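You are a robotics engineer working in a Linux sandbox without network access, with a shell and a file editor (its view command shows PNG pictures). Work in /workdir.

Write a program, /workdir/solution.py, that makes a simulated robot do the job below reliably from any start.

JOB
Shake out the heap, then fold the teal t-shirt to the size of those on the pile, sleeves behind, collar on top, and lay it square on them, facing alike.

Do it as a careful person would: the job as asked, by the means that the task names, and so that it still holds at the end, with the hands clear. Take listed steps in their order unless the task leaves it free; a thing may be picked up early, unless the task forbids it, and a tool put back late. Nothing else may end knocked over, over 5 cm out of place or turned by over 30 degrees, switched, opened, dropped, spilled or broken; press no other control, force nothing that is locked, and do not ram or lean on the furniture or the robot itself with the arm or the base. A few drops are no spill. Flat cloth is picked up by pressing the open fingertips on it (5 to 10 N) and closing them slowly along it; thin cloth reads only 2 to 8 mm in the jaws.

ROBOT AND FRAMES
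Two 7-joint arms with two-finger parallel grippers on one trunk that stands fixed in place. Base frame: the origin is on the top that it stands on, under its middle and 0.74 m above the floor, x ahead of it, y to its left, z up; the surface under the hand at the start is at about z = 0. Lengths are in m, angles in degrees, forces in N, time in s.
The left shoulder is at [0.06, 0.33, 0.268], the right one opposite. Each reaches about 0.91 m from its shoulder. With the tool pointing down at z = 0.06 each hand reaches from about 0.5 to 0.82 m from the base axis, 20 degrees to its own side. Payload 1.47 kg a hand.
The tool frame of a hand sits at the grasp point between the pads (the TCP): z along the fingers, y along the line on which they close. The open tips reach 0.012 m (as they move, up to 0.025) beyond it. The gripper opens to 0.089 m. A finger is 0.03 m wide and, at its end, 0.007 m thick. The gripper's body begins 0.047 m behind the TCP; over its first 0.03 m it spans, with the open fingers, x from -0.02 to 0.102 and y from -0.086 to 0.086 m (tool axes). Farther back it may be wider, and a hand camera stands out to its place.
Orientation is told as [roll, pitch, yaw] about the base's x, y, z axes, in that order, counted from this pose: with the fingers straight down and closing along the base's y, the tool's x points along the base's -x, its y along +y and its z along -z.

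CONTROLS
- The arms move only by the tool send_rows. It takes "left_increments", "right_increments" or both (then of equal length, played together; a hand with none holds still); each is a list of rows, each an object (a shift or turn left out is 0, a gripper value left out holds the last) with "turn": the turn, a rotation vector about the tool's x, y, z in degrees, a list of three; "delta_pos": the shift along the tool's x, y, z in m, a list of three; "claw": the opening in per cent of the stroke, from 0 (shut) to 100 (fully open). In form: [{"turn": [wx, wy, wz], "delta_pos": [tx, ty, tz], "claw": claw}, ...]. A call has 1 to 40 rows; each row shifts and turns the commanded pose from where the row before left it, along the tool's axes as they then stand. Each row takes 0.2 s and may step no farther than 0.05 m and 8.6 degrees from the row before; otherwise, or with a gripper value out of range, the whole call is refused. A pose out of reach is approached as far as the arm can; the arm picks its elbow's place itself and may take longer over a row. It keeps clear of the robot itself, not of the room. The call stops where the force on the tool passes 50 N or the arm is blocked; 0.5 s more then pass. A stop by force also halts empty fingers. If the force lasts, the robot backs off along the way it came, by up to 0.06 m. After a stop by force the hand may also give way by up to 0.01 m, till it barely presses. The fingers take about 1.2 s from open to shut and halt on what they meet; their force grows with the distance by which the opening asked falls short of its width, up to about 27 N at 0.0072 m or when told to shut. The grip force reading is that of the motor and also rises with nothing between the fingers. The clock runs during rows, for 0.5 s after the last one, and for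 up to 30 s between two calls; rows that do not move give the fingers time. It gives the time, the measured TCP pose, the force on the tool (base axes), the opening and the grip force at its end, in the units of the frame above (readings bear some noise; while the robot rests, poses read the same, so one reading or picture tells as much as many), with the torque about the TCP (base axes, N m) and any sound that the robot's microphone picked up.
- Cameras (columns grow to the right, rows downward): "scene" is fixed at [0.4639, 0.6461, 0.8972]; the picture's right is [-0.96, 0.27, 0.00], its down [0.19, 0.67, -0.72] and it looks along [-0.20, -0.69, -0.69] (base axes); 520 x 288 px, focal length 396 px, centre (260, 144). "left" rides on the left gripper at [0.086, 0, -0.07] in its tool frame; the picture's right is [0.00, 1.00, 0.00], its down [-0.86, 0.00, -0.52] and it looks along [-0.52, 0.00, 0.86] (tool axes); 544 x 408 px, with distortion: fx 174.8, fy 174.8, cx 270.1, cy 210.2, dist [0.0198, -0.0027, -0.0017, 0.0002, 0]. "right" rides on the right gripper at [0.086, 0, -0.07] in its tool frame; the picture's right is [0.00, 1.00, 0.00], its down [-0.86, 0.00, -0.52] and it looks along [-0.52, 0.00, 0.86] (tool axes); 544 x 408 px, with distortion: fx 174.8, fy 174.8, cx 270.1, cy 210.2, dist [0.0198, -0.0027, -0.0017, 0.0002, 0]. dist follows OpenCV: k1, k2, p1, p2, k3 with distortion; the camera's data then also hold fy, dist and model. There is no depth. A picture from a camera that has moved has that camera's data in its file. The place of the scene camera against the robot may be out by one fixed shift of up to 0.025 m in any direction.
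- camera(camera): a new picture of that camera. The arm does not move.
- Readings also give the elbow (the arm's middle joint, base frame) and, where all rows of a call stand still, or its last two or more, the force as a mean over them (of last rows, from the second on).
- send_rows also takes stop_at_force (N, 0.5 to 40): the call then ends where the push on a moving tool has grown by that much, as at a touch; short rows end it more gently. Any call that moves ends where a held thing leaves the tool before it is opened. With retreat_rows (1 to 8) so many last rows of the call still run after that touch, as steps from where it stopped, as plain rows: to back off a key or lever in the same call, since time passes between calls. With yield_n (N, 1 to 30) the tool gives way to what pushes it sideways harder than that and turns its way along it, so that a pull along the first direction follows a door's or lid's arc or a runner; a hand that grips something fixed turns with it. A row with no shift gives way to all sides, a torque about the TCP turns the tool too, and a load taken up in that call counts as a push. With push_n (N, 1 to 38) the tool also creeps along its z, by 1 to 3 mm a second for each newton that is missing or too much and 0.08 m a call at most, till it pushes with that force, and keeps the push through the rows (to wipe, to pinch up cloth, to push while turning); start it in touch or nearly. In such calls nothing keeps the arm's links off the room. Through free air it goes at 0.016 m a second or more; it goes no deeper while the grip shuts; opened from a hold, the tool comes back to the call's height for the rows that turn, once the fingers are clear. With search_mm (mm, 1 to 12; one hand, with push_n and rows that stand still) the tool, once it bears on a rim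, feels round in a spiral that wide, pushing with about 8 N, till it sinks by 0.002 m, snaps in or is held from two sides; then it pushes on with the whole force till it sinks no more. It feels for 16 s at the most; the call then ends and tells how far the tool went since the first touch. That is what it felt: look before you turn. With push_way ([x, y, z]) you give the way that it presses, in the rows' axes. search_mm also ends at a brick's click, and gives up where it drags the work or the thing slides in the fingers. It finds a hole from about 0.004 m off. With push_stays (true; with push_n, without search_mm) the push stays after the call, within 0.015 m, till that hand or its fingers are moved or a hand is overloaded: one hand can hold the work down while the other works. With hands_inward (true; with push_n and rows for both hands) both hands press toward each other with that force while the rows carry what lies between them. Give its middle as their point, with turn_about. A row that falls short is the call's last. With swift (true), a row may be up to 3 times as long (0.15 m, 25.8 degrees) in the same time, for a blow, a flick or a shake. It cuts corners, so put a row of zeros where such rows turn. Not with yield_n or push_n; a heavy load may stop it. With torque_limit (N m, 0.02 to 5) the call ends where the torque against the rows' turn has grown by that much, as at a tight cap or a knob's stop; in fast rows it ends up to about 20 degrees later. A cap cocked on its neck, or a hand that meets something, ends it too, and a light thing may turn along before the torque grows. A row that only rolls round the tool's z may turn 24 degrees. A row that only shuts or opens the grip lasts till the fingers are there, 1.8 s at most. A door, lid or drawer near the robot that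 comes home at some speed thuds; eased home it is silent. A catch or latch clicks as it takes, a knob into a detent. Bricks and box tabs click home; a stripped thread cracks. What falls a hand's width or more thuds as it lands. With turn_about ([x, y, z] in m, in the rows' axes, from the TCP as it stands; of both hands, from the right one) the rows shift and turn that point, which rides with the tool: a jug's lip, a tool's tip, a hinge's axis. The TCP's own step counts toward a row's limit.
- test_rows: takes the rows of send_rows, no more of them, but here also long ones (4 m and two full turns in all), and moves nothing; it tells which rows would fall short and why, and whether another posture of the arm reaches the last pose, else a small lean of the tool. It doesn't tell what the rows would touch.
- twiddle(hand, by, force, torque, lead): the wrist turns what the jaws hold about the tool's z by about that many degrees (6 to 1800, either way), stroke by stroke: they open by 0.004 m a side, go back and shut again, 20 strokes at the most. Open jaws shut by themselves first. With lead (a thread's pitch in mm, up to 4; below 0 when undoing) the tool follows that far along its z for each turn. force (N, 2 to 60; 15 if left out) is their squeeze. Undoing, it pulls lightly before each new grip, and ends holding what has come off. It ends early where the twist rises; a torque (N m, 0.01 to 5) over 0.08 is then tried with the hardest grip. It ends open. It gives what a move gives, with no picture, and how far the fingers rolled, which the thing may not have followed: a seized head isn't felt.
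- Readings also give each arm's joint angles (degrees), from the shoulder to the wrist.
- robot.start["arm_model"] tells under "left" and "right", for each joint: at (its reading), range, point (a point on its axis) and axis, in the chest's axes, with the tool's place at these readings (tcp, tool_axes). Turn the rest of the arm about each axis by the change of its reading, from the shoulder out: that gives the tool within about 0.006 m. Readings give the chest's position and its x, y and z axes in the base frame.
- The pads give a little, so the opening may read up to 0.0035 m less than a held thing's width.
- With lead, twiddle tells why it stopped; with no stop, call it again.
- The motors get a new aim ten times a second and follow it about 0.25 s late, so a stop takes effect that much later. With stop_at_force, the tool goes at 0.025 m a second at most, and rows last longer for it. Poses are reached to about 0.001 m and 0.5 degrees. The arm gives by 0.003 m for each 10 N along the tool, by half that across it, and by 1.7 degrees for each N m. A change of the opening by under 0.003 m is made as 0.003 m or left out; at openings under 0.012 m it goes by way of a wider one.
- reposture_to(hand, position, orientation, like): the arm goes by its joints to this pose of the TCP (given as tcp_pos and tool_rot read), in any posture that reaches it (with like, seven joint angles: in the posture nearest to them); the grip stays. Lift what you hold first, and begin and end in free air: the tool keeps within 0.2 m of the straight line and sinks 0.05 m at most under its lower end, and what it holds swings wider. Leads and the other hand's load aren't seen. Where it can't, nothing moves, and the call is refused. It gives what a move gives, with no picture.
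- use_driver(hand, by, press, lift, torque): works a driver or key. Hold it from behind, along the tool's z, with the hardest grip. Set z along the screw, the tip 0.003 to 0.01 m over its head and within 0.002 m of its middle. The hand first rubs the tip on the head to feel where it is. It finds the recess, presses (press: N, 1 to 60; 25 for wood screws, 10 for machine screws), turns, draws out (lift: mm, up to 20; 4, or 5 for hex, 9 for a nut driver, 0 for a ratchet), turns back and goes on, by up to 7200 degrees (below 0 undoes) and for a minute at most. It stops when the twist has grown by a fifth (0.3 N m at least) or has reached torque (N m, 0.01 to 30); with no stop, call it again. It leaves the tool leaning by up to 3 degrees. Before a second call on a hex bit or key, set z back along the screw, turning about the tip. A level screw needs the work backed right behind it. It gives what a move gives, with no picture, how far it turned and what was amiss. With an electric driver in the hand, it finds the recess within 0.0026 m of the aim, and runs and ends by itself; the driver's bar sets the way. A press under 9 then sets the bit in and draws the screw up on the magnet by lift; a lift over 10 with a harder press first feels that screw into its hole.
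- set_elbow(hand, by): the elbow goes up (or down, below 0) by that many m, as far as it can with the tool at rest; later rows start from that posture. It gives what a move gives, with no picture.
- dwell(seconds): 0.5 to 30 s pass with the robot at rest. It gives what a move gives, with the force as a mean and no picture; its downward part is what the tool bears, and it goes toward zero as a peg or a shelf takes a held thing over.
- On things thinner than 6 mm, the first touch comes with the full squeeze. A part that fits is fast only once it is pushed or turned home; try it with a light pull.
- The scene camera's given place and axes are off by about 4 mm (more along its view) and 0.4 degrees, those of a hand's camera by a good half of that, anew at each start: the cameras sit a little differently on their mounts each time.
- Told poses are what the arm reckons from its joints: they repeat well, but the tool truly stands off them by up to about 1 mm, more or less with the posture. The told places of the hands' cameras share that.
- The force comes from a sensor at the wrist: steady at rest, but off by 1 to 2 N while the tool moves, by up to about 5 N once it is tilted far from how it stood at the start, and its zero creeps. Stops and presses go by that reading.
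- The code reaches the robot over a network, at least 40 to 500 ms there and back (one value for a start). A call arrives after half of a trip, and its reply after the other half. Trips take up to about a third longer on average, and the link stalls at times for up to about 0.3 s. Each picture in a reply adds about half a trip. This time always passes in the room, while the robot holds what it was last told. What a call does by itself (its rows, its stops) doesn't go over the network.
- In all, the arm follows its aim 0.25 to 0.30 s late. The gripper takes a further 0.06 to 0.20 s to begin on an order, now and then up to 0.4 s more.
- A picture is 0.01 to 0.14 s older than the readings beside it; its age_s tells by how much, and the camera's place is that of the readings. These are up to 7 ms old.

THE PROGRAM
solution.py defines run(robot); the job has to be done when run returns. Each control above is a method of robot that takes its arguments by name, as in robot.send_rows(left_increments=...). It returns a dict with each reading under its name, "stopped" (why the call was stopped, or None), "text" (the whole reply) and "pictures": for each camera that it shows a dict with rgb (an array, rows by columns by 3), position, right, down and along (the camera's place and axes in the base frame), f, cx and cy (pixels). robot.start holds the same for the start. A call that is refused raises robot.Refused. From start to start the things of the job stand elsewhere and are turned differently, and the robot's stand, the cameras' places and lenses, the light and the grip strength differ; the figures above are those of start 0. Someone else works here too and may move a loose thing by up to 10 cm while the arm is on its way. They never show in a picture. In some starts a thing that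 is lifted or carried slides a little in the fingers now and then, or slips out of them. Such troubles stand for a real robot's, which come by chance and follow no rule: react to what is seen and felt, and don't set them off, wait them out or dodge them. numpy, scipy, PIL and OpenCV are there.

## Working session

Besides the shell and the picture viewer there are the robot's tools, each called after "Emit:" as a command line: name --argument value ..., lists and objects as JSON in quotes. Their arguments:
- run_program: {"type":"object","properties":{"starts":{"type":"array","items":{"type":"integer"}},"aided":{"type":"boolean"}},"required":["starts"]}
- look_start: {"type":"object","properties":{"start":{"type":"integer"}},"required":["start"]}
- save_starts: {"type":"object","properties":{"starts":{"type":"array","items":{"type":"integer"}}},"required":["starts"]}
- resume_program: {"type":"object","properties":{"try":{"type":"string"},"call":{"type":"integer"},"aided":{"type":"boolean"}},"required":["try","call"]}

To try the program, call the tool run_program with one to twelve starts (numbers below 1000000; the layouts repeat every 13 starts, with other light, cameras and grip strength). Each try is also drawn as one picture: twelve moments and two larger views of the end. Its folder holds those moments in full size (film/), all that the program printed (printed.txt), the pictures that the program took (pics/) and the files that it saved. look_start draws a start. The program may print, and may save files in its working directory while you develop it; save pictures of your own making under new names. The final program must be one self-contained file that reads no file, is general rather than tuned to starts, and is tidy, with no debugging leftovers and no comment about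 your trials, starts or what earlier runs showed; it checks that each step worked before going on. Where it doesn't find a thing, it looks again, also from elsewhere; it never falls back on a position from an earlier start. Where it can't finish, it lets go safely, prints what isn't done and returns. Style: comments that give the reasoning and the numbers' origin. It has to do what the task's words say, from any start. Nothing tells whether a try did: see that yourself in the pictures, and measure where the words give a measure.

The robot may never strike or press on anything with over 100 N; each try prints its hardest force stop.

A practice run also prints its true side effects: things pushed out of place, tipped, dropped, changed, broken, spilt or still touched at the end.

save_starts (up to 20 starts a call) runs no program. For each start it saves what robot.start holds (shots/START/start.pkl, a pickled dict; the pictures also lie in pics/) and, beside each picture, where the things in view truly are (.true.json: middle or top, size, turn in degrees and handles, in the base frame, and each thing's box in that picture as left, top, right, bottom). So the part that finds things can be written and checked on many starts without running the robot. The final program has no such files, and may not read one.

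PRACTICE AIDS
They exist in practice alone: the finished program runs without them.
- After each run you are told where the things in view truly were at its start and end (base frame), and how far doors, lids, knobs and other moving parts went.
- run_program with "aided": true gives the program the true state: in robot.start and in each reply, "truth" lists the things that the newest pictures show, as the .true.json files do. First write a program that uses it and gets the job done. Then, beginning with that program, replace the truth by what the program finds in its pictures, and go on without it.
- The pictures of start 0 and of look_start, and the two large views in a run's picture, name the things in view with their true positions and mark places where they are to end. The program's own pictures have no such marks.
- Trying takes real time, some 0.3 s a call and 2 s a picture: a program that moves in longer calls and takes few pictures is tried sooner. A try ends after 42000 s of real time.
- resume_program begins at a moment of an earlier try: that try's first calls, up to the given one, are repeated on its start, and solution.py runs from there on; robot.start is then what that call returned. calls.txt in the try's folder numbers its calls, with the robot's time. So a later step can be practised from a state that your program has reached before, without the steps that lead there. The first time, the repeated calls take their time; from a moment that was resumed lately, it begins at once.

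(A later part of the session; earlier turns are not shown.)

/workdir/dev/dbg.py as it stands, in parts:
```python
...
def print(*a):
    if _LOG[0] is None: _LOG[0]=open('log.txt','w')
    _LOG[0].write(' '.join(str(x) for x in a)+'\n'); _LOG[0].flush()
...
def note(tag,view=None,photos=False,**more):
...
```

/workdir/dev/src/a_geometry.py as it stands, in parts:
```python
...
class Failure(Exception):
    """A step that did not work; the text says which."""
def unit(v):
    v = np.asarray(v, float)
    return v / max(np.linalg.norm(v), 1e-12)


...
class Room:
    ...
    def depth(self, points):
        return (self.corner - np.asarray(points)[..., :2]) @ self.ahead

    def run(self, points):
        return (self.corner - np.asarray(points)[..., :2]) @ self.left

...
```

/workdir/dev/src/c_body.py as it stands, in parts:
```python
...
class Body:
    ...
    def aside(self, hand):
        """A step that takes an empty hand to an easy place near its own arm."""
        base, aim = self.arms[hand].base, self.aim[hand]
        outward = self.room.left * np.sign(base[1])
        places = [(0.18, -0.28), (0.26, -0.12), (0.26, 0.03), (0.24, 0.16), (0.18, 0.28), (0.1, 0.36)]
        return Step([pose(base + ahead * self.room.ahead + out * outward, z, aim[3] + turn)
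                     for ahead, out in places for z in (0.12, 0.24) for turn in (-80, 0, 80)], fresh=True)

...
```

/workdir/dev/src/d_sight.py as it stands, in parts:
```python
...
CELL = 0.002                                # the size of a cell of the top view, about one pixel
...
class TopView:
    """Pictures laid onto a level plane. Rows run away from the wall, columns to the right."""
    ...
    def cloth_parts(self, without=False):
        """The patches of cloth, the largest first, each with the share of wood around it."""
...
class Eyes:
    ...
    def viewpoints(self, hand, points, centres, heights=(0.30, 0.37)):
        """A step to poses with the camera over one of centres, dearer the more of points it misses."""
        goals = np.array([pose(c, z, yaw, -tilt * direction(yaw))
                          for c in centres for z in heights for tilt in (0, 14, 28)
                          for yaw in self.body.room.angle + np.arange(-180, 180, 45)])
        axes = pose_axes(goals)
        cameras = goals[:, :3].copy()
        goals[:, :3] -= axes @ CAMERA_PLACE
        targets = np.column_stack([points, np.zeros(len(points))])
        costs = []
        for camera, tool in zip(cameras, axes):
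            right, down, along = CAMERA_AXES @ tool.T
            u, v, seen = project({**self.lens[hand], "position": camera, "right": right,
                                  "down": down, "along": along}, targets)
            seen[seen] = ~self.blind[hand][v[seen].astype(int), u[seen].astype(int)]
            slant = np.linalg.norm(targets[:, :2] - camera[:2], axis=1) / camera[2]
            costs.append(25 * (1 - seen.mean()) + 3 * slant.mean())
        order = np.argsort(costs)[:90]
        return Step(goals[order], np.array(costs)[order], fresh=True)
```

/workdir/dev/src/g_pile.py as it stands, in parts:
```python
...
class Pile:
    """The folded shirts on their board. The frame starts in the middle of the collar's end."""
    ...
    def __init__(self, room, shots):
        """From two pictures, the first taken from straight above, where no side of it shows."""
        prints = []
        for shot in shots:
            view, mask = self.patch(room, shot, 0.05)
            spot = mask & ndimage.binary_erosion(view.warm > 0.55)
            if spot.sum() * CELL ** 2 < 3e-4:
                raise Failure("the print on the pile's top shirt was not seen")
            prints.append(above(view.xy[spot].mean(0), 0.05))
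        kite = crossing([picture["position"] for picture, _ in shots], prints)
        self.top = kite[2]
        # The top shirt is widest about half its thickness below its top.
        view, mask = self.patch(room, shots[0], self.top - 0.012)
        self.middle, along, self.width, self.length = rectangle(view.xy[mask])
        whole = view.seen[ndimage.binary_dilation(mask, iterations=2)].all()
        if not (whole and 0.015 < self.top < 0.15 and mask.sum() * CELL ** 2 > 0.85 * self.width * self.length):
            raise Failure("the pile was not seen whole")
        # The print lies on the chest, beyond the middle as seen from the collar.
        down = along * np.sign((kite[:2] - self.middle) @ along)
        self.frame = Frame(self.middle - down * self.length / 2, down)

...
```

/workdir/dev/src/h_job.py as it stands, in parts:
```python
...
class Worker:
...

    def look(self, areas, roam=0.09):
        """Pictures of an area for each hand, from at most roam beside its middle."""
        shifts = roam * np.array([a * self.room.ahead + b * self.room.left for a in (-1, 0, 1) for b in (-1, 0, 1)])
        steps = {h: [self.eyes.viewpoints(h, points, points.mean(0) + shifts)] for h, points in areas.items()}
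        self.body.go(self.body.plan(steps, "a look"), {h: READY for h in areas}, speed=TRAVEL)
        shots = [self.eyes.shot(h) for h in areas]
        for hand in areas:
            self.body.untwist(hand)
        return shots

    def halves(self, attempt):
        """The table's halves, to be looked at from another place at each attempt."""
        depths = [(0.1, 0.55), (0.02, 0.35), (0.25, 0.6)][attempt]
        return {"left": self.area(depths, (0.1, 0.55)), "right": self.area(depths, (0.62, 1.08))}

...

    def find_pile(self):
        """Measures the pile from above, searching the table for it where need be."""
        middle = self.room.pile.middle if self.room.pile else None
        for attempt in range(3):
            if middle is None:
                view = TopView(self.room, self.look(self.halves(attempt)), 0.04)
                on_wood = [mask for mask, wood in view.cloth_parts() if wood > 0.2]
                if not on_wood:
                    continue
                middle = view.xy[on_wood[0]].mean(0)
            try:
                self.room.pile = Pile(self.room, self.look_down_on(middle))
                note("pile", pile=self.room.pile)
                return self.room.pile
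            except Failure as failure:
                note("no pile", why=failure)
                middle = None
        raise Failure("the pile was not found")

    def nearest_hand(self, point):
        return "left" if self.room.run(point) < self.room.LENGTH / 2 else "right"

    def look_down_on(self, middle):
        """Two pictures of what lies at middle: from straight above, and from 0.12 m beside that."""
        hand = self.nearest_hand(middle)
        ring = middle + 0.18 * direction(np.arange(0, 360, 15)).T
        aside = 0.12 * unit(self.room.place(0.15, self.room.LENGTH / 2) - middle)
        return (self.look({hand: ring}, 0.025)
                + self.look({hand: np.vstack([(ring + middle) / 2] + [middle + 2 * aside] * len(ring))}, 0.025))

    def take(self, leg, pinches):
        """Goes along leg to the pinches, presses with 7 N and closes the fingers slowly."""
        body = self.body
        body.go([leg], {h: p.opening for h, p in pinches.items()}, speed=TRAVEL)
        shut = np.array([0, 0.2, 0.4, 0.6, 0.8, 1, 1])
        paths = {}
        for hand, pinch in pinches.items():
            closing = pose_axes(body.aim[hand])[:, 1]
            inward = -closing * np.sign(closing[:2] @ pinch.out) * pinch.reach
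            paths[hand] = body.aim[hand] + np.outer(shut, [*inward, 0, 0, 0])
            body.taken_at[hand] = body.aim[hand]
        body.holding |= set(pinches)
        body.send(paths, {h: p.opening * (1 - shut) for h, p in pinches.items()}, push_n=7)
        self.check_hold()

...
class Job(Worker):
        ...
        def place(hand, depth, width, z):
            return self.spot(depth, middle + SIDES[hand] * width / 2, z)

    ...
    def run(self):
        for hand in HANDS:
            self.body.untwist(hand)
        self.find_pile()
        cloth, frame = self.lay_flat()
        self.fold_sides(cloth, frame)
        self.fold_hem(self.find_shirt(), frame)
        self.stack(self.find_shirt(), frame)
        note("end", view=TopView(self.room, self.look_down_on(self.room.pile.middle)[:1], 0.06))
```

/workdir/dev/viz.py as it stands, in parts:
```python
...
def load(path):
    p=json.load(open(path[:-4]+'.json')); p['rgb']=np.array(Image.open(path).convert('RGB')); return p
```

```bash
cd /workdir/dev; cat dbg.py fake2.py why.py build.sh; wc fake.py; cat fake.py
```

```text
# ======== development logging (not part of the final program)
import time as _time, pickle as _pickle
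from PIL import Image as _Image
_T0=_time.time()
_LOG=[None]; _R=[None]
def print(*a):
    if _LOG[0] is None: _LOG[0]=open('log.txt','w')
    _LOG[0].write(' '.join(str(x) for x in a)+'\n'); _LOG[0].flush()
class Logged:
    def __init__(s,robot):
        s.r=robot; s.start=robot.start; s.Refused=robot.Refused; s.n=0; s.truth=robot.start.get('truth'); s.clock=0; _R[0]=s; s.job=None
    def __getattr__(s,name):
        f=getattr(s.r,name)
        def call(**kw):
            if s.clock>V.get('limit',1e9): raise SystemExit('time limit')
            r=f(**kw); s.n+=1
            if r.get('truth'): s.truth=r['truth']
            if name=='camera': return r
            s.clock=r.get('clock')
            line=f"[{s.n}] t={r.get('clock')} real={_time.time()-_T0:.0f}"+(' repost' if name=='reposture_to' else '')
            for h in HANDS:
                if h+'_increments' in kw or kw.get('hand')==h:
                    line+=f" | {h[0].upper()} {_tab(r[h+'_tcp_pos'])} F{r[h+'_wrist_force']} g{r[h+'_finger_gap']*1000:.1f}"
            if r.get('stopped'): line+=' STOP '+r['stopped'][:110]
            for l in r.get('text','').split('\n'):
                if ':' not in l and l.strip() and not l.startswith('stopped'): line+=' ## '+l
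            print(line)
            with open('state.txt','a') as fh: fh.write(repr({'n':s.n,'kw':kw,**{k:v for k,v in r.items() if k not in('text','pictures')}})+'\n')
            return r
        return call
    def shirt(s):
        for t in s.truth or []:
            if t['name']=='teal t-shirt': return t
def _tab(p):
    j=_R[0].job
    return '(%.3f %.3f %.3f)'%((j.room.depth(p),j.room.run(p),p[2]) if j else tuple(p))
_NV=[0]
def _fmt(v):
    if isinstance(v,(float,np.floating)): return '%.3f'%v
    if isinstance(v,Pile): return 'mid %s w%.3f l%.3f top%.3f yaw%.1f'%(v.middle.round(3),v.width,v.length,v.top,heading(-v.frame.down)-90)
    if isinstance(v,Frame): return _tab([*v.origin,0])+' %.1f'%wrap(heading(v.down)-_R[0].job.room.angle)
    if isinstance(v,Cloth): return 'A%.3f print%d'%(v.area,v.print_shows)
    if isinstance(v,dict) and ('collar',1) in v: return ' '.join('%s %.2f %.2f'%(k[:4],v[k,-1],v[k,1]) for k in('collar','shoulder','sleeve','side','hem'))
    return str(v)
def note(tag,view=None,photos=False,**more):
    robot=_R[0]; t=robot.shirt()
    line='    '+tag+' '+' '.join(f'{k}={_fmt(v)}' for k,v in more.items())
    if tag=='plan': line+=' cpu %.0f'%_time.process_time()
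    if t and (not more or view): line+=' | h '+' '.join(_tab(c) for c in t['own_corners'])+' n '+_tab(t['neck'])+f" open {t['lies_open']} top {t['top_z']}"
    if view is not None or (photos and V.get('photos')):
        _NV[0]+=1; name=f"v{_NV[0]:02d}_{tag.replace(' ','_')}"; line+=' -> '+name
    print(line)
    if view is not None:
        im=view.rgb.copy(); pt=lambda m:tuple(int(round(x)) for x in view.cell(np.asarray(m)[:2])[::-1])
        if t:
            for k,c in enumerate(t['own_corners']+[t['neck']]): cv2.putText(im,'hhssn'[k],np.add(pt(c),(-3,3)),0,0.35,(255,255,0),1)
        _Image.fromarray(im).save(name+'.png')
        _pickle.dump({'shots':view.shots,'corner':view.room.corner,'angle':view.room.angle,'truth':t,'all':robot.truth},open(name+'.pkl','wb'))
    elif photos and V.get('photos'):
        ims=[robot.camera(camera=c)['pictures'][c]['rgb'] for c in ('left','right','scene')]
        _Image.fromarray(np.hstack([np.pad(i,[(0,408-min(408,i.shape[0])),(0,0),(0,0)])[:408] for i in ims])).save(name+'.jpg',quality=92)
"""dry run of the whole job: kinematics + a paper-folding stand-in for the cloth"""
import sys,os,fake,pickle,time,glob,json,numpy as np,cv2
R=pickle.load(open('/workdir/dev/rooms.pkl','rb'))
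PILES=pickle.load(open('/workdir/dev/piles.pkl','rb'))
def dry(i,variant={},verbose=False,shift=(0,0),mirror=None):
    os.makedirs('/tmp/fk',exist_ok=True); os.chdir('/tmp/fk'); t0=time.process_time()
    G=fake.load(''.join(open('/workdir/dev/'+f).read() for f in ['dbg.py','why.py'])); log=[]; G['print']=lambda *a:log.append(' '.join(map(str,a)))
    G.setdefault('V',{}).update(variant); r=fake.Fake(i,G); room=G['Room'](R[i]['corner'],R[i]['angle']); P=room.place; F=G['Frame']; d=G['direction']
    c,yaw=PILES[i]; c=np.add(c,shift); pf=F(c,-d(yaw+90)); box=lambda f,w,l,y=0:f.at(np.array([-1,1,1,-1])*w/2,np.array([-1,-1,1,1])*l/2+y)
    H=np.array([p[1:] for p in G['Outline'].HALF]); full=np.vstack([H,(H*[-1,1])[::-1]])
    st={'poly':[np.array([c[:2] for c in [t for t in R[i]['T'].values() if t['name']=='teal t-shirt'][0]['corners']])],'sides':0}
    def render(p):
        im=np.full(p['rgb'].shape,150,np.uint8)
        def paint(poly,z,col):
            dense=np.concatenate([np.linspace(poly[k-1],poly[k],8) for k in range(len(poly))]); u,v,_=G['project'](p,np.column_stack([dense,np.full(len(dense),z)]))
            if ((np.column_stack([dense,np.full(len(dense),z)])-p['position'])@p['along']).min()>0.03: cv2.fillPoly(im,[np.clip(np.stack([u,v],1),-3000,3000).round().astype(np.int32)],col)
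        paint(box(pf,.224,.27),.008,(150,110,70))
        for poly in st['poly']: paint(poly,.003,(35,125,115))
        for z in (.012,.025,.038): paint(box(pf,.186,.222),z,(35,125,115))
        paint(box(pf,.045,.045,.025),.05 if st['poly'] else .07,(240,150,30))
        return im
    r.render=render; L=G['Logged'](r); note=G['note']
    def hook(tag,**kw):
        b=L.job.body
        if tag=='trailed': st['poly']=[np.array([P(*p) for p in[(.14,.1),(.08,.4),(.16,.53),(.22,.4)]])]
        if tag=='spread':
            m=mirror or (1 if i%2 else -1); a,e=(b.aim[h][:2] for h in (('left','right') if m==1 else ('right','left')))
            A,E=np.array([-.225*m,.11]),np.array([.14*m,.405]); f=F([0,0],[0,1]); ang=G['heading'](e-a)-G['heading'](f.at(*E)-f.at(*A)); f=F([0,0],d(90+ang)); f=F((a+e)/2-f.at(*(A+E)/2),f.down)
            pts=np.vstack([H[:11]*[m,1],(H[:7]*[-m,1])[::-1]]); st['poly']=[f.at(*pts.T)]
        if tag=='laid flat':
            a,e=b.aim['left'][:2],b.aim['right'][:2]; dn=G['across'](G['unit'](e-a)); st['f']=f=F((a+e)/2-dn*.06,dn); st['poly']=[f.at(*full.T)]
        if tag=='folded a side':
            st['sides']+=1
            if st['sides']>=4: st['poly']=[st['f'].at(np.clip(full[:,0],-.092,.092),full[:,1])]
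        if tag=='folded the hem': st['poly']=[st['f'].at(np.clip(full[:,0],-.092,.092),np.minimum(full[:,1],.225))]
        if tag=='on pile': st['poly']=[]
        kw.pop('view',None); note(tag,**kw)
    G['note']=hook
    try: L.job=G['Job'](L); L.job.run(); res='ok'
    except G['Failure'] as f: res='FAIL '+str(f)
    plans=[l.split('what=')[1].replace('margin=','').replace('cost=','').split(' cpu')[0].split() for l in log if l.startswith('    plan')]
    print(i,res,'t',L.clock,'rep',getattr(r,'reposts',0),'cpu',round(time.process_time()-t0),' '.join('%s:%d/%d'%((p[0] if len(p[0])>3 else p[1])[:4],float(p[-2])*1000,float(p[-1])) for p in plans),flush=True)
    if verbose: print('\n'.join(log))
    elif res!='ok': print('\n'.join([l for l in log if 'WHY' in l][-2:])[:700])
if __name__=='__main__':
    var=eval('dict(%s)'%os.environ.get('V',''))
    for i in map(int,sys.argv[1:]): dry(i,var,os.environ.get('VERB'))
def why(b,legs):
    hands=list(legs[0]); ways={h:b.aim[h][None] for h in hands}
    for leg in legs:
        n=len(next(iter(leg.values()))); ways={h:np.vstack([w,leg[h] if h in leg else w[[-1]*n]]) for h,w in ways.items()}
    paths=subdivide(np.array(list(ways.values())),0.04,12); B={}; out=[]
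    for h,p in zip(hands,paths):
        arm=b.arms[h]; q,nim=arm.follow(b.joints(h),p[None]); q=q[0]; balls=B[h]=arm.balls(q); room=b.room; R=Arm.RADII
        depth,z=room.depth(balls),balls[...,2]; o,be=depth-room.SHELF_DEPTH,room.SHELF_HEIGHT-z-np.maximum(.04-.27*depth,0)
        T={'wall':depth-R,'side':1.2-room.run(balls)-R,'shelf':np.where((o>0)&(be>0),np.hypot(o,be),np.maximum(o,be))-R,
           'post':np.min([from_segment(balls,a,c)-r for a,c,r in room.POST],0)-R,'table':(z-R+.01)[:,:-1],
           'lim':.002*(np.degrees(np.minimum(q-arm.limits[:,0],arm.limits[:,1]-q))-4),'elbow':.002*(np.degrees(q[:,3:4])-34),
           'own':(from_segment(balls,[*arm.base,0],[*arm.base,.3])-.07-R)[:,Arm.WRIST:],'other':from_segment(balls,[*b.arms[OTHER[h]].base,0],[*b.arms[OTHER[h]].base,.3])-.065-R,
           'nimble':nim[0][:,None]-.015,'short':.03-10*np.linalg.norm(arm.forward(q)[0]-p[:,:3],axis=1)[:,None]}
        for k,t in T.items():
            if t.min()<0.008:
                i,j=np.unravel_index(t.argmin(),t.shape); out.append(f"{h} {k}[{j}] {t.min():.3f} at {i}/{len(p)} d{room.depth(p[i]):.2f} r{room.run(p[i]):.2f} z{p[i,2]:.2f} yaw{p[i,3]:.0f} lean{p[i,4:].round()} q{np.degrees(q[i]).round().astype(int).tolist()}")
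    for h in HANDS:
        if h not in B: B[h]=b.balls(h)
    n=nearest(B['left'],B['right'])
    if n.min()<0.008: out.append(f'arms {n.min():.3f} at {n.argmin()}/{len(n)}')
    return out
_search=Body.search
def _s(self,steps):
    r=_search(self,steps)
    if r[1]<0.0: print('  WHY',round(float(r[1]),3),'\n      '.join(why(self,r[0])))
    return r
Body.search=_s
#!/bin/bash
# build.sh exp.py : sources + debug + experiment -> solution.py
cd /workdir/dev; cat src/*.py dbg.py "$@" > ../solution.py
  49  158 3036 fake.py
"""kinematic stand-in for the robot (no cloth)"""
import pickle,sys,numpy as np
sys.path.insert(0,'/workdir/dev')
class Fake:
    class Refused(Exception): pass
    def __init__(s,i,G):
        s.G=G; s.start=pickle.load(open(f'/workdir/shots/{i}/start.pkl','rb')); s.state={k:v for k,v in s.start.items() if k not in('pictures',)}
        s.arms={h:G['Arm'](s.start['arm_model'][h],np.array(s.start['chest position'])) for h in G['HANDS']}
        s.q={h:s.arms[h].at.copy() for h in s.arms}; s.clock=0; s.render=None
    def send_rows(s,**kw):
        Rot=s.G['Rotation']; n=0
        for h in s.arms:
            rows=kw.get(h+'_increments')
            if not rows: continue
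            if 'stop_at_force' in kw: rows=rows[:4]
            n=len(rows); assert n<=40
            p,R,_,_=s.arms[h].forward(s.q[h][None]); R=R[0]; p=p[0]-.025*R[:,2]; P=[]; k=3 if kw.get('swift') else 1
            for r in rows:
                assert np.linalg.norm(r['delta_pos'])<=0.05*k+1e-9,r; assert np.linalg.norm(r['turn'])<=8.6*k,r
                p=p+R@r['delta_pos']; R=R@Rot.from_rotvec(r['turn'],degrees=True).as_matrix(); P.append(s.G['pose_from'](p+.025*R[:,2],R))
                if 'claw' in r: s.state[h+'_finger_gap']=max(0.004,r['claw']*0.00089)
            q,_=s.arms[h].follow(s.q[h],np.array(P+P[-1:])[None]); s.q[h]=q[0,-1]
            p,R,_,_=s.arms[h].forward(s.q[h][None])
            s.state[h+'_tcp_pos']=(p[0]-.025*R[0][:,2]).round(4).tolist(); s.state[h+'_tool_rot']=Rot.from_matrix(R[0]@s.G['TOOL_DOWN']).as_euler('xyz',degrees=True).round(2).tolist(); s.state[h+'_joint angles']=np.degrees(s.q[h]).round(1).tolist()
        s.clock+=0.2*n+0.6; s.state['clock']=round(s.clock,1)
        return {**s.state,'pictures':{}}
    def reposture_to(s,hand,position,orientation,like):
        s.q[hand]=np.radians(like); s.state[hand+'_joint angles']=np.round(like,1).tolist(); s.clock+=2; s.state['clock']=round(s.clock,1); s.reposts=getattr(s,'reposts',0)+1
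        return {**s.state,'pictures':{}}
    def camera(s,camera):
        p=dict(s.start['pictures'][camera])
        if camera!='scene':
            t,R,_,_=s.arms[camera].forward(s.q[camera][None]); t,R=t[0],R[0]
            p.update(position=t+R@[0.086,0,-0.095],right=R@[0,1,0],down=R@[-0.856,0,-0.517],along=R@[-0.517,0,0.856])
        if s.render: p['rgb']=s.render(p)
        return {'pictures':{camera:p},'stopped':None}
def load(extra=''):
    import glob
    G={}; exec(compile(''.join(open(f).read() for f in sorted(glob.glob('/workdir/dev/src/*.py')))+extra,'src','exec'),G); return G
def painter(G,polys):
    import cv2
    def render(p):
        im=np.full(p['rgb'].shape,150,np.uint8)
        for poly in polys():
            poly=np.asarray(poly); dense=np.concatenate([np.linspace(poly[i-1],poly[i],12) for i in range(len(poly))])
            u,v,_=G['project'](p,np.column_stack([dense,np.full(len(dense),.003)]))
            cv2.fillPoly(im,[np.clip(np.stack([u,v],1),-3000,3000).astype(np.int32)],(35,125,115))
        return im
    return render
```

```bash
cd /workdir/dev; export OMP_NUM_THREADS=1 OPENBLAS_NUM_THREADS=1; (V="hem_hands=1" VERB=1 python3 fake2.py 5 > /tmp/a.txt 2>&1 & V="hem_hands=1" VERB=1 python3 fake2.py 12 > /tmp/b.txt 2>&1; wait); cut -c1-220 /tmp/a.txt | head -40; cut -c1-220 /tmp/b.txt | head -40
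```

```text
5 FAIL the pile was not found t 7.2 rep 1 cpu 2 
[1] t=2.2 real=1 | L (0.259 0.325 0.281) F[0.0, 0.0, 0.0] g40.0 | R (0.278 0.713 0.281) F[0.0, 0.0, 0.0] g40.0
  WHY -0.006 right side[4] -0.006 at 27/29 d0.29 r0.77 z0.26 yaw-282 lean[ -3. -14.] q[27, -16, 32, 121, 4, 87, 159]
  WHY -0.006 right side[4] -0.006 at 27/29 d0.29 r0.77 z0.26 yaw-282 lean[ -3. -14.] q[27, -16, 32, 121, 4, 87, 159]
  WHY -0.006 right side[4] -0.006 at 30/32 d0.29 r0.77 z0.26 yaw-282 lean[ -3. -14.] q[27, -16, 33, 121, 4, 87, 159]
  WHY -0.006 right side[4] -0.006 at 30/32 d0.29 r0.77 z0.26 yaw-282 lean[ -3. -14.] q[27, -16, 33, 121, 4, 87, 159]
    no pile why=the arms have no room for a look (-0.006 m)
[4] t=3.6 real=1 | L (0.189 0.325 0.300) F[0.0, 0.0, 0.0] g40.0 | R (0.228 0.713 0.281) F[0.0, 0.0, 0.0] g40.0
  WHY -0.006 right side[4] -0.006 at 27/29 d0.28 r0.77 z0.26 yaw-282 lean[ -3. -14.] q[33, -15, 27, 120, 2, 86, 160]
  WHY -0.006 right side[4] -0.006 at 27/29 d0.28 r0.77 z0.26 yaw-282 lean[ -3. -14.] q[33, -15, 27, 120, 2, 86, 160]
  WHY -0.007 right side[4] -0.007 at 30/32 d0.28 r0.77 z0.26 yaw-282 lean[ -3. -14.] q[34, -15, 26, 120, 2, 86, 161]
      right shelf[7] 0.007 at 2/32 d0.13 r0.72 z0.20 yaw33 lean[-4. -2.] q[42, 2, 2, 115, 1, 67, -169]
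      right lim[6] 0.004 at 2/32 d0.13 r0.72 z0.20 yaw33 lean[-4. -2.] q[42, 2, 2, 115, 1, 67, -169]
  WHY -0.007 right side[4] -0.007 at 30/32 d0.28 r0.77 z0.26 yaw-282 lean[ -3. -14.] q[34, -15, 26, 120, 2, 86, 161]
      right shelf[7] 0.007 at 2/32 d0.13 r0.72 z0.20 yaw33 lean[-4. -2.] q[42, 2, 2, 115, 1, 67, -169]
      right lim[6] 0.004 at 2/32 d0.13 r0.72 z0.20 yaw33 lean[-4. -2.] q[42, 2, 2, 115, 1, 67, -169]
    no pile why=the arms have no room for a look (-0.006 m)
[7] t=5.2 real=1 | L (0.292 0.325 0.198) F[0.0, 0.0, 0.0] g40.0 | R (0.305 0.730 0.268) F[0.0, 0.0, 0.0] g40.0
[10] t=7.2 real=1 repost | L (0.292 0.325 0.198) F[0.0, 0.0, 0.0] g40.0
  WHY -0.013 right side[4] -0.013 at 27/29 d0.29 r0.78 z0.26 yaw-282 lean[ -3. -14.] q[35, -17, 26, 122, 3, 87, 161]
  WHY -0.013 right side[4] -0.013 at 27/29 d0.29 r0.78 z0.26 yaw-282 lean[ -3. -14.] q[35, -17, 26, 122, 3, 87, 161]
  WHY -0.008 right side[4] -0.007 at 29/32 d0.29 r0.78 z0.25 yaw-271 lean[ -3. -13.] q[23, -18, 35, 122, 6, 86, 146]
  WHY -0.008 right side[4] -0.007 at 29/32 d0.29 r0.78 z0.25 yaw-271 lean[ -3. -13.] q[23, -18, 35, 122, 6, 86, 146]
    no pile why=the arms have no room for a look (-0.008 m)
12 FAIL the pile was not found t 11.0 rep 0 cpu 1 
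[1] t=1.6 real=0 | L (0.259 0.325 0.281) F[0.0, 0.0, 0.0] g40.0 | R (0.258 0.850 0.281) F[0.0, 0.0, 0.0] g40.0
[4] t=3.2 real=0 | R (0.174 0.851 0.300) F[0.0, 0.0, 0.0] g40.0
[6] t=4.8 real=0 | R (0.136 0.762 0.300) F[0.0, 0.0, 0.0] g40.0
    no pile why=the pile was not seen whole
[8] t=6.4 real=1 | L (0.189 0.325 0.300) F[0.0, 0.0, 0.0] g40.0 | R (0.189 0.850 0.300) F[0.0, 0.0, 0.0] g40.0
[11] t=7.8 real=1 | R (0.169 0.834 0.300) F[0.0, 0.0, 0.0] g40.0
[13] t=9.2 real=1 | R (0.134 0.769 0.300) F[0.0, 0.0, 0.0] g40.0
    no pile why=the pile was not seen whole
[15] t=11.0 real=1 | L (0.292 0.325 0.198) F[0.0, 0.0, 0.0] g40.0 | R (0.292 0.850 0.268) F[0.0, 0.0, 0.0] g40.0
```

```bash
cd /workdir; ls; ls -d */ | head -50; ls tries 2>/dev/null | tail -20; cat dev/crop.py dev/mont.py dev/big.py dev/st.py
```

```text
dev
pics
runs
shots
solution.py
start0
dev/
pics/
runs/
shots/
start0/
import sys,os
from PIL import Image, ImageDraw
a=sys.argv[1:]; cols=4; box=(40,0,400,260); z=1
while a[0].startswith('-'):
    if a[0]=='-c': cols=int(a[1])
    if a[0]=='-b': box=eval(a[1])
    if a[0]=='-z': z=float(a[1])
    a=a[2:]
ims=[Image.open(f).convert('RGB').crop(box) for f in a]; ims=[i.resize((int(i.width*z),int(i.height*z)),Image.LANCZOS) for i in ims]; w,h=ims[0].size
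W=Image.new('RGB',(w*min(cols,len(ims)),h*((len(ims)+cols-1)//cols)))
for k,(i,f) in enumerate(zip(ims,a)):
    ImageDraw.Draw(i).text((3,h-12),f.split('/')[-2]+' '+os.path.basename(f)[:-4],fill=(255,255,0)); W.paste(i,((k%cols)*w,(k//cols)*h))
W.save('/workdir/dev/m.png')
import sys,os
from PIL import Image, ImageDraw
def mont(files,out,cols=3,w=544):
    ims=[Image.open(f).convert('RGB') for f in files]
    ims=[i.resize((w,int(i.height*w/i.width)),Image.LANCZOS) for i in ims]
    h=max(i.height for i in ims); rows=(len(ims)+cols-1)//cols
    W=Image.new('RGB',(w*min(cols,len(ims)),h*rows))
    for k,(i,f) in enumerate(zip(ims,files)):
        ImageDraw.Draw(i).text((3,3),os.path.basename(f),fill=(255,255,0))
        W.paste(i,((k%cols)*w,(k//cols)*h))
    W.save(out)
if __name__=='__main__':
    a=sys.argv[1:]; cols=3; w=544
    while a[0].startswith('-'):
        if a[0]=='-c': cols=int(a[1])
        if a[0]=='-w': w=int(a[1])
        a=a[2:]
    mont(a,'/workdir/dev/m.png',cols,w)
import fake,pickle,sys,numpy as np,cv2
from PIL import Image
G=fake.load()
def view(f,height=0.004):
    D=pickle.load(open(f,'rb')); room=G['Room'](D['corner'],D['angle']); return G['TopView'](room,D['shots'],height),D
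if __name__=='__main__':
    ims=[]
    for f in sys.argv[1:]:
        D=pickle.load(open('../runs/'+f+'.pkl','rb')); room=G['Room'](D['corner'],D['angle'])
        d,r=np.meshgrid(np.arange(-.02,.42,.0008),np.arange(.1,.68,.0008),indexing='ij'); P=np.dstack([room.place(d[...,None],r[...,None]),np.full(d.shape,.003)])
        im=np.zeros(d.shape+(3,),np.uint8); best=np.zeros(d.shape)
        for p,h in D['shots']:
            rgb,seen=G['sample'](p,p['rgb'],P,h); ray=p['position']-P; s=seen*ray[...,2]/np.linalg.norm(ray,axis=2); im[s>best]=rgb[s>best]; best=np.maximum(best,s)
        im=np.clip(im*1.5,0,255).astype(np.uint8)
        for x in np.arange(.1,.68,.05): cv2.line(im,(int((x-.1)/.0008),0),(int((x-.1)/.0008),8),(255,0,0))
        ims.append(im)
    if len(ims)%2: ims.append(ims[0]*0)
    Image.fromarray(np.vstack([np.hstack(ims[i:i+2]) for i in range(0,len(ims),2)])).save('m.png')
import fake,pickle,sys,re,numpy as np
G=fake.load(); R=pickle.load(open('/workdir/dev/rooms.pkl','rb'))
def states(run): return [eval(l,{'array':np.array,'np':np}) for l in open(f'/workdir/runs/{run}/state.txt')]
def body(run,st):
    i=int(run.split('start')[1])%13; r=fake.Fake(i,G); b=G['Body'](r); b.room=G['Room'](R[i]['corner'],R[i]['angle']); b.reading.update(st); b.aim={h:b.measured(h) for h in G['HANDS']}; return b
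if __name__=='__main__':
    import glob
    for run in ['006_start9']+[f'007_start{s}' for s in (0,1,2,3,4,5,6,7,8,10,11,12)]:
        for st in states(run):
            b=body(run,st); stop=st['stopped'] and 'limit' in st['stopped']
            for h in G['HANDS']:
                B=b.balls(h); d=b.room.depth(B)-G['Arm'].RADII; k=d.argmin()
                if (stop and h in st['stopped']) or d.min()<0.006:
                    ax=G['pose_axes'](b.aim[h]); 
                    print(run,st['n'],h,'STOP' if stop and h in st['stopped'] else '    ','ball',k,'gap %.3f'%d[k],'tipd %.3f z %.3f'%(b.room.depth(b.aim[h]),b.aim[h][2]),'wall dir in tool',(ax.T@np.r_[b.room.ahead,0]).round(2),'F',st[h+'_wrist_force'],'g',st[h+'_finger_gap'])
```

```bash
cd /workdir/dev; python3 - <<'E'
import pickle,numpy as np,fake
G=fake.load(); R=pickle.load(open('rooms.pkl','rb')); P=pickle.load(open('piles.pkl','rb'))
for i in range(13):
    room=G['Room'](R[i]['corner'],R[i]['angle']); c,yaw=P[i]
    print(i,'pile d%.3f r%.3f yaw rel %.0f'%(room.depth(c),room.run(c),G['wrap'](yaw+90-room.angle)),' post d%.3f r%.3f'%(room.depth([0,0]),room.run([0,0])),'L d%.3f r%.3f'%(room.depth([.06,.33]),room.run([.06,.33])),'R d%.3f r%.3f'%(room.depth([.06,-.33]),room.run([.06,-.33])),'ang %.1f'%room.angle)
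E
ls /workdir/runs
```

```text
0 pile d0.397 r0.971 yaw rel -12  post d0.504 r0.410 L d0.499 r0.075 R d0.390 r0.726 ang -9.5
1 pile d0.318 r0.786 yaw rel 24  post d0.544 r0.740 L d0.473 r0.412 R d0.496 r1.072 ang 2.0
2 pile d0.343 r0.919 yaw rel 2  post d0.500 r0.390 L d0.436 r0.061 R d0.444 r0.721 ang 0.8
3 pile d0.439 r0.934 yaw rel -2  post d0.508 r0.390 L d0.388 r0.077 R d0.511 r0.725 ang 10.8
4 pile d0.397 r0.950 yaw rel 23  post d0.488 r0.410 L d0.475 r0.075 R d0.383 r0.728 ang -8.0
5 pile d0.312 r0.858 yaw rel 1  post d0.512 r0.790 L d0.522 r0.455 R d0.385 r1.100 ang -12.0
6 pile d0.254 r0.935 yaw rel -10  post d0.484 r0.380 L d0.361 r0.068 R d0.490 r0.715 ang 11.2
7 pile d0.255 r0.861 yaw rel 27  post d0.536 r0.740 L d0.488 r0.408 R d0.465 r1.068 ang -2.0
8 pile d0.239 r0.863 yaw rel -7  post d0.536 r0.455 L d0.489 r0.123 R d0.463 r0.782 ang -2.2
9 pile d0.228 r0.821 yaw rel 16  post d0.484 r0.395 L d0.387 r0.074 R d0.462 r0.730 ang 6.5
10 pile d0.243 r0.852 yaw rel -16  post d0.508 r0.370 L d0.381 r0.060 R d0.518 r0.705 ang 12.0
11 pile d0.331 r0.895 yaw rel 4  post d0.488 r0.375 L d0.489 r0.040 R d0.369 r0.689 ang -10.5
12 pile d0.229 r0.860 yaw rel 30  post d0.496 r0.385 L d0.391 r0.067 R d0.483 r0.720 ang 8.0
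003_start2
004_start0
004_start6
004_start7
004_start9
005_start9
006_start9
007_start0
007_start1
007_start10
007_start11
007_start12
007_start2
007_start3
007_start4
007_start5
007_start6
007_start7
007_start8
```

```bash
cd /workdir/dev; python3 - <<'E'
import re
s=open('src/g_pile.py').read()
s=s.replace('''            raise Failure("the pile was not seen whole")''','''            note("bad pile", view=view, whole=whole, top=self.top, w=self.width, l=self.length, a=mask.sum() * CELL ** 2)
            raise Failure("the pile was not seen whole")''')
open('src/g_pile.py','w').write(s)
E
sed -i "s/kw.pop('view',None); note/kw.pop('view',None) if tag!='bad pile' else 0; note/" fake2.py
export OMP_NUM_THREADS=1 OPENBLAS_NUM_THREADS=1; V="hem_hands=1" VERB=1 python3 fake2.py 12 | cut -c1-200; ls /tmp/fk
```

```text
12 FAIL the pile was not found t 11.0 rep 0 cpu 1 
[1] t=1.6 real=0 | L (0.259 0.325 0.281) F[0.0, 0.0, 0.0] g40.0 | R (0.258 0.850 0.281) F[0.0, 0.0, 0.0] g40.0
[4] t=3.2 real=0 | R (0.174 0.851 0.300) F[0.0, 0.0, 0.0] g40.0
[6] t=4.8 real=0 | R (0.136 0.762 0.300) F[0.0, 0.0, 0.0] g40.0
    bad pile whole=False top=0.050 w=0.190 l=0.226 a=0.042 -> v01_bad_pile
    no pile why=the pile was not seen whole
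[8] t=6.4 real=1 | L (0.189 0.325 0.300) F[0.0, 0.0, 0.0] g40.0 | R (0.189 0.850 0.300) F[0.0, 0.0, 0.0] g40.0
[11] t=7.8 real=1 | R (0.169 0.834 0.300) F[0.0, 0.0, 0.0] g40.0
[13] t=9.2 real=1 | R (0.134 0.769 0.300) F[0.0, 0.0, 0.0] g40.0
    bad pile whole=False top=0.049 w=0.190 l=0.225 a=0.041 -> v02_bad_pile
    no pile why=the pile was not seen whole
[15] t=11.0 real=1 | L (0.292 0.325 0.198) F[0.0, 0.0, 0.0] g40.0 | R (0.292 0.850 0.268) F[0.0, 0.0, 0.0] g40.0
state.txt
v01_bad_pile.pkl
v01_bad_pile.png
v01_flat.pkl
v01_flat.png
v01_survey.pkl
v01_survey.png
v02_bad_pile.pkl
v02_bad_pile.png
v02_sleeves.pkl
v02_sleeves.png
v02_tip.pkl
v02_tip.png
v03_sides.pkl
v03_sides.png
v03_spread.pkl
v03_spread.png
v04_flat.pkl
v04_flat.png
v04_packet.pkl
v04_packet.png
v05_sleeves.pkl
v05_sleeves.png
v06_sides.pkl
v06_sides.png
v07_packet.pkl
v07_packet.png
```

View /tmp/fk/v01_bad_pile.png

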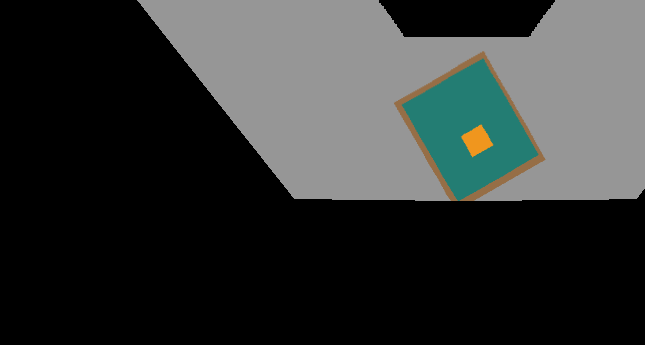

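```bash
cd /workdir/dev; python3 - <<'E'
s=open('src/g_pile.py').read()
s=s.replace('''        whole = view.seen[ndimage.binary_dilation(mask, iterations=2)].all()
''','''        whole = view.seen[ndimage.binary_dilation(mask, iterations=2) & ~mask].mean() > 0.93
''')
open('src/g_pile.py','w').write(s)
s=open('src/d_sight.py').read()
s=s.replace('''        order = np.argsort(costs)[:90]
''','''        # The arm may not be able to turn the hand every way, so the best of each yaw are kept.
        order = (np.argsort(np.reshape(costs, (-1, 8)), axis=0)[:12] * 8 + np.arange(8)).ravel()
''')
open('src/d_sight.py','w').write(s)
s=open('src/h_job.py').read()
a=s.index('    def find_pile'); b=s.index('    def take(')
s=s[:a]+'''    def find_pile(self):
        """Measures the pile from above, searching the table for it where need be."""
        corners = self.room.pile.corners() if self.room.pile else None
        for attempt in range(3):
            if corners is None:
                view = TopView(self.room, self.look(self.halves(attempt)), 0.04)
                on_wood = [mask for mask, wood in view.cloth_parts() if wood > 0.2]
                if not on_wood:
                    continue
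                corners = cv2.boxPoints(cv2.minAreaRect(view.xy[on_wood[0]].astype(np.float32)))
            try:
                self.room.pile = Pile(self.room, [self.look_down_on(corners), self.look_down_on(corners, 0.12)])
                note("pile", pile=self.room.pile)
                return self.room.pile
            except Failure as failure:
                note("no pile", why=failure)
                corners = None
        raise Failure("the pile was not found")

    def nearest_hand(self, point):
        return "left" if self.room.run(point) < self.room.LENGTH / 2 else "right"

    def look_down_on(self, corners, aside=0.0):
        """A picture of a rectangle from straight above, or of its middle from a little aside."""
        middle = corners.mean(0)
        rim = np.vstack(np.linspace(corners, np.roll(corners, 1, 0), 4)) - middle
        points = middle + np.vstack([rim * scale for scale in ((0.4, 0.7) if aside else (1.1, 1.2, 1.3))])
        centre = middle + aside * unit(self.room.place(0.15, self.room.LENGTH / 2) - middle)
        return self.look({self.nearest_hand(middle): points}, 0.025, centre)[0]

'''+s[b:]
s=s.replace('''    def look(self, areas, roam=0.09):
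        """Pictures of an area for each hand, from at most roam beside its middle."""''','''    def look(self, areas, roam=0.09, centre=None):
        """Pictures of an area for each hand, from at most roam beside its middle (or centre)."""''')
s=s.replace('''        steps = {h: [self.eyes.viewpoints(h, points, points.mean(0) + shifts)] for h, points in areas.items()}
''','''        steps = {h: [self.eyes.viewpoints(h, points, shifts + (points.mean(0) if centre is None else centre))]
                 for h, points in areas.items()}
''')
s=s.replace("self.look_down_on(self.room.pile.middle)[:1]","[self.look_down_on(self.room.pile.corners())]")
open('src/h_job.py','w').write(s)
E
cat > all.sh <<'E'
#!/bin/bash
cd /workdir/dev; export OMP_NUM_THREADS=1 OPENBLAS_NUM_THREADS=1
python3 fake2.py 0 1 2 3 4 5 6 > /tmp/a.txt 2>&1 & python3 fake2.py 7 8 9 10 11 12 > /tmp/b.txt 2>&1; wait; cat /tmp/a.txt /tmp/b.txt | cut -c1-${W:-260}
E
chmod +x all.sh; time V="hem_hands=1" ./all.sh
```

```text
0 ok t 159.8 rep 2 cpu 11 lift:24/7 lift:28/13 spre:16/12 layi:22/26 side:20/7 side:13/23 side:5/9 side:6/26 side:26/13 side:14/18 side:30/6 side:16/11 hem:3/14 hem:2/119 carr:-234/936 carr:15/16
1 FAIL the arms have no room for laying the shirt flat t 64.8 rep 2 cpu 10 lift:30/6 lift:4/23 spre:24/5 layi:-5/125 layi:-5/124 layi:-5/125 layi:-5/126
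  WHY -0.006 right elbow[0] -0.007 at 19/53 d0.34 r0.37 z0.09 yaw-108 lean[0. 0.] q[79, 67, 1, 30, -1, 82, 8]
      right other[13] 0.006 at 21/53 d0.34 r0.37 z0.01 yaw-108 lean[0. 0.] q[79, 69, 1, 40, -1, 71, 8]
      right nimble[0] 0.006 at 19/53 d0.34 r0.37 z0.09 yaw-108 lean[0. 0.] q[79, 67, 1, 30, -1, 82, 8]
  WHY -0.005 right elbow[0] -0.006 at 22/56 d0.34 r0.37 z0.09 yaw-108 lean[0. 0.] q[79, 67, 4, 31, -3, 82, 8]
      right other[21] 0.002 at 18/56 d0.34 r0.42 z0.11 yaw-104 lean[-0.  1.] q[76, 45, 5, 68, -3, 67, 4]
      right nimble[0] 0.008 at 22/56 d0.34 r0.37 z0.09 yaw-108 lean[0. 0.] q[79, 67, 4, 31, -3, 82, 8]
2 FAIL the arms have no room for a side t 94.0 rep 1 cpu 8 lift:30/8 lift:27/14 spre:13/10 layi:16/25 side:25/9 side:28/11 side:11/10 side:4/25 side:-3/111 side:-3/128
  WHY -0.017 right post[22] -0.009 at 24/25 d0.33 r0.38 z0.02 yaw347 lean[-3.  6.] q[76, -1, -4, 155, 14, 21, -107]
      right lim[3] -0.001 at 16/25 d0.34 r0.58 z0.05 yaw354 lean[-14.   3.] q[56, -42, -21, 177, -4, 51, -130]
      right nimble[0] -0.004 at 15/25 d0.34 r0.60 z0.04 yaw356 lean[-17.   2.] q[54, -37, -26, 177, -6, 51, -137]
      arms -0.017 at 23/25
  WHY -0.003 right nimble[0] 0.003 at 18/30 d0.34 r0.63 z0.02 yaw361 lean[-36.  -0.] q[47, -10, -28, 164, 8, 59, -166]
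      arms -0.004 at 1/30
3 ok t 155.4 rep 2 cpu 11 lift:25/15 lift:8/19 spre:9/16 layi:25/25 side:26/13 side:-12/133 side:17/9 side:3/18 side:13/8 side:18/18 side:30/5 side:24/4 hem:5/14 hem:3/9 carr:-186/910 carr:23/10
4 FAIL the arms have no room for a side t 92.6 rep 1 cpu 8 lift:25/7 lift:30/15 spre:20/11 layi:7/29 side:20/8 side:6/10 side:-8/121 side:-8/134
  WHY -0.058 right wall[12] -0.025 at 22/23 d0.05 r0.31 z0.02 yaw352 lean[ -2. -15.] q[33, 37, 18, 96, -21, 62, -111]
      right shelf[7] -0.000 at 9/23 d0.07 r0.40 z0.13 yaw314 lean[0. 2.] q[21, 1, 17, 128, 1, 50, -97]
      arms -0.058 at 8/23
  WHY -0.008 right shelf[7] 0.006 at 13/26 d0.07 r0.36 z0.13 yaw335 lean[8. 3.] q[24, 2, 18, 130, -6, 40, -108]
      arms -0.031 at 1/26
5 FAIL the pile was not found t 7.2 rep 1 cpu 2 
  WHY -0.002 right side[4] -0.002 at 27/29 d0.29 r0.77 z0.19 yaw-282 lean[ -3. -14.] q[40, -12, 22, 130, 1, 75, 163]
  WHY -0.002 right side[4] -0.002 at 27/29 d0.29 r0.77 z0.19 yaw-282 lean[ -3. -14.] q[40, -12, 22, 130, 1, 75, 163]
6 ok t 163.4 rep 3 cpu 13 lift:23/12 lift:26/14 spre:9/12 layi:2/26 layi:3/27 layi:3/26 layi:12/36 side:28/9 side:30/9 side:7/13 side:23/8 side:18/24 side:20/10 side:2/31 side:12/13 hem:3/9 hem:2/31 carr:-191/940 carr:27/9
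7 FAIL the arms have no room for laying the shirt flat t 66.2 rep 3 cpu 10 lift:27/12 lift:12/24 spre:26/5 layi:-32/397 layi:-32/391 layi:-21/487 layi:-32/292
  WHY -0.032 left wall[14] -0.004 at 19/49 d0.19 r0.26 z0.20 yaw235 lean[-33. -18.] q[105, -105, -53, 98, -53, 147, 107]
      left shelf[14] 0.002 at 31/49 d0.09 r0.35 z0.39 yaw259 lean[ 25. -36.] q[96, -103, -35, 119, -59, 101, 123]
      left lim[1] -0.032 at 13/49 d0.19 r0.19 z0.02 yaw229 lean[-24. -27.] q[89, -128, -59, 105, -85, 145, 70]
  WHY -0.023 left wall[12] -0.010 at 20/54 d0.19 r0.26 z0.20 yaw218 lean[-31.   9.] q[112, -99, -54, 107, -62, 155, 96]
      left shelf[14] -0.002 at 35/54 d0.09 r0.35 z0.39 yaw245 lean[ 24. -35.] q[99, -104, -32, 118, -61, 105, 111]
      left lim[1] -0.023 at 14/54 d0.19 r0.19 z0.02 yaw209 lean[-31. -18.] q[96, -124, -60, 102, -89, 150, 53]
8 FAIL the arms have no room for a side t 89.0 rep 1 cpu 9 lift:25/7 lift:25/10 spre:8/9 spre:9/8 layi:17/24 side:23/9 side:19/19 side:-3/112 side:-3/125
  WHY -0.059 right wall[24] -0.000 at 25/34 d0.06 r0.30 z0.09 yaw358 lean[0. 0.] q[47, 37, 2, 83, -2, 59, -128]
      arms -0.060 at 13/34
  WHY -0.003 arms -0.006 at 1/37
9 ok t 164.6 rep 4 cpu 14 lift:22/11 lift:23/16 spre:4/15 spre:4/15 spre:4/15 layi:22/28 side:26/10 side:21/6 side:9/22 side:9/18 side:25/19 side:21/10 side:7/25 side:17/11 hem:5/12 hem:2/25 carr:16/30 carr:22/14
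10 FAIL the arms have no room for a side t 91.2 rep 1 cpu 8 lift:9/18 lift:19/14 spre:11/13 layi:14/21 side:19/15 side:6/20 side:-8/122 side:-10/133
  WHY -0.061 right wall[24] -0.004 at 23/32 d0.06 r0.30 z0.09 yaw352 lean[0. 0.] q[30, 38, 31, 87, -21, 60, -106]
      arms -0.064 at 11/32
  WHY -0.008 arms -0.014 at 1/37
11 FAIL the arms have no room for a side t 93.6 rep 2 cpu 11 lift:8/15 lift:28/14 lift:24/8 spre:22/11 layi:13/23 side:21/6 side:25/18 side:-11/119 side:-11/142
  WHY -0.068 right wall[25] -0.014 at 17/24 d0.05 r0.16 z0.01 yaw349 lean[0. 0.] q[53, 42, -6, 89, 5, 49, -124]
      right shelf[7] 0.004 at 11/24 d0.13 r0.27 z0.16 yaw322 lean[0. 1.] q[59, 3, -9, 121, 1, 55, -93]
      arms -0.067 at 8/24
  WHY -0.011 arms -0.042 at 2/26
12 ok t 154.2 rep 3 cpu 14 lift:26/10 lift:21/10 spre:2/16 spre:2/16 spre:2/16 layi:16/24 side:28/12 side:8/18 side:15/10 side:10/27 side:-7/116 side:15/19 side:25/5 side:12/23 hem:6/14 hem:-5/129 carr:7/15 carr:26/13
real	1m6.677s
user	2m7.406s
sys	0m2.076s
```

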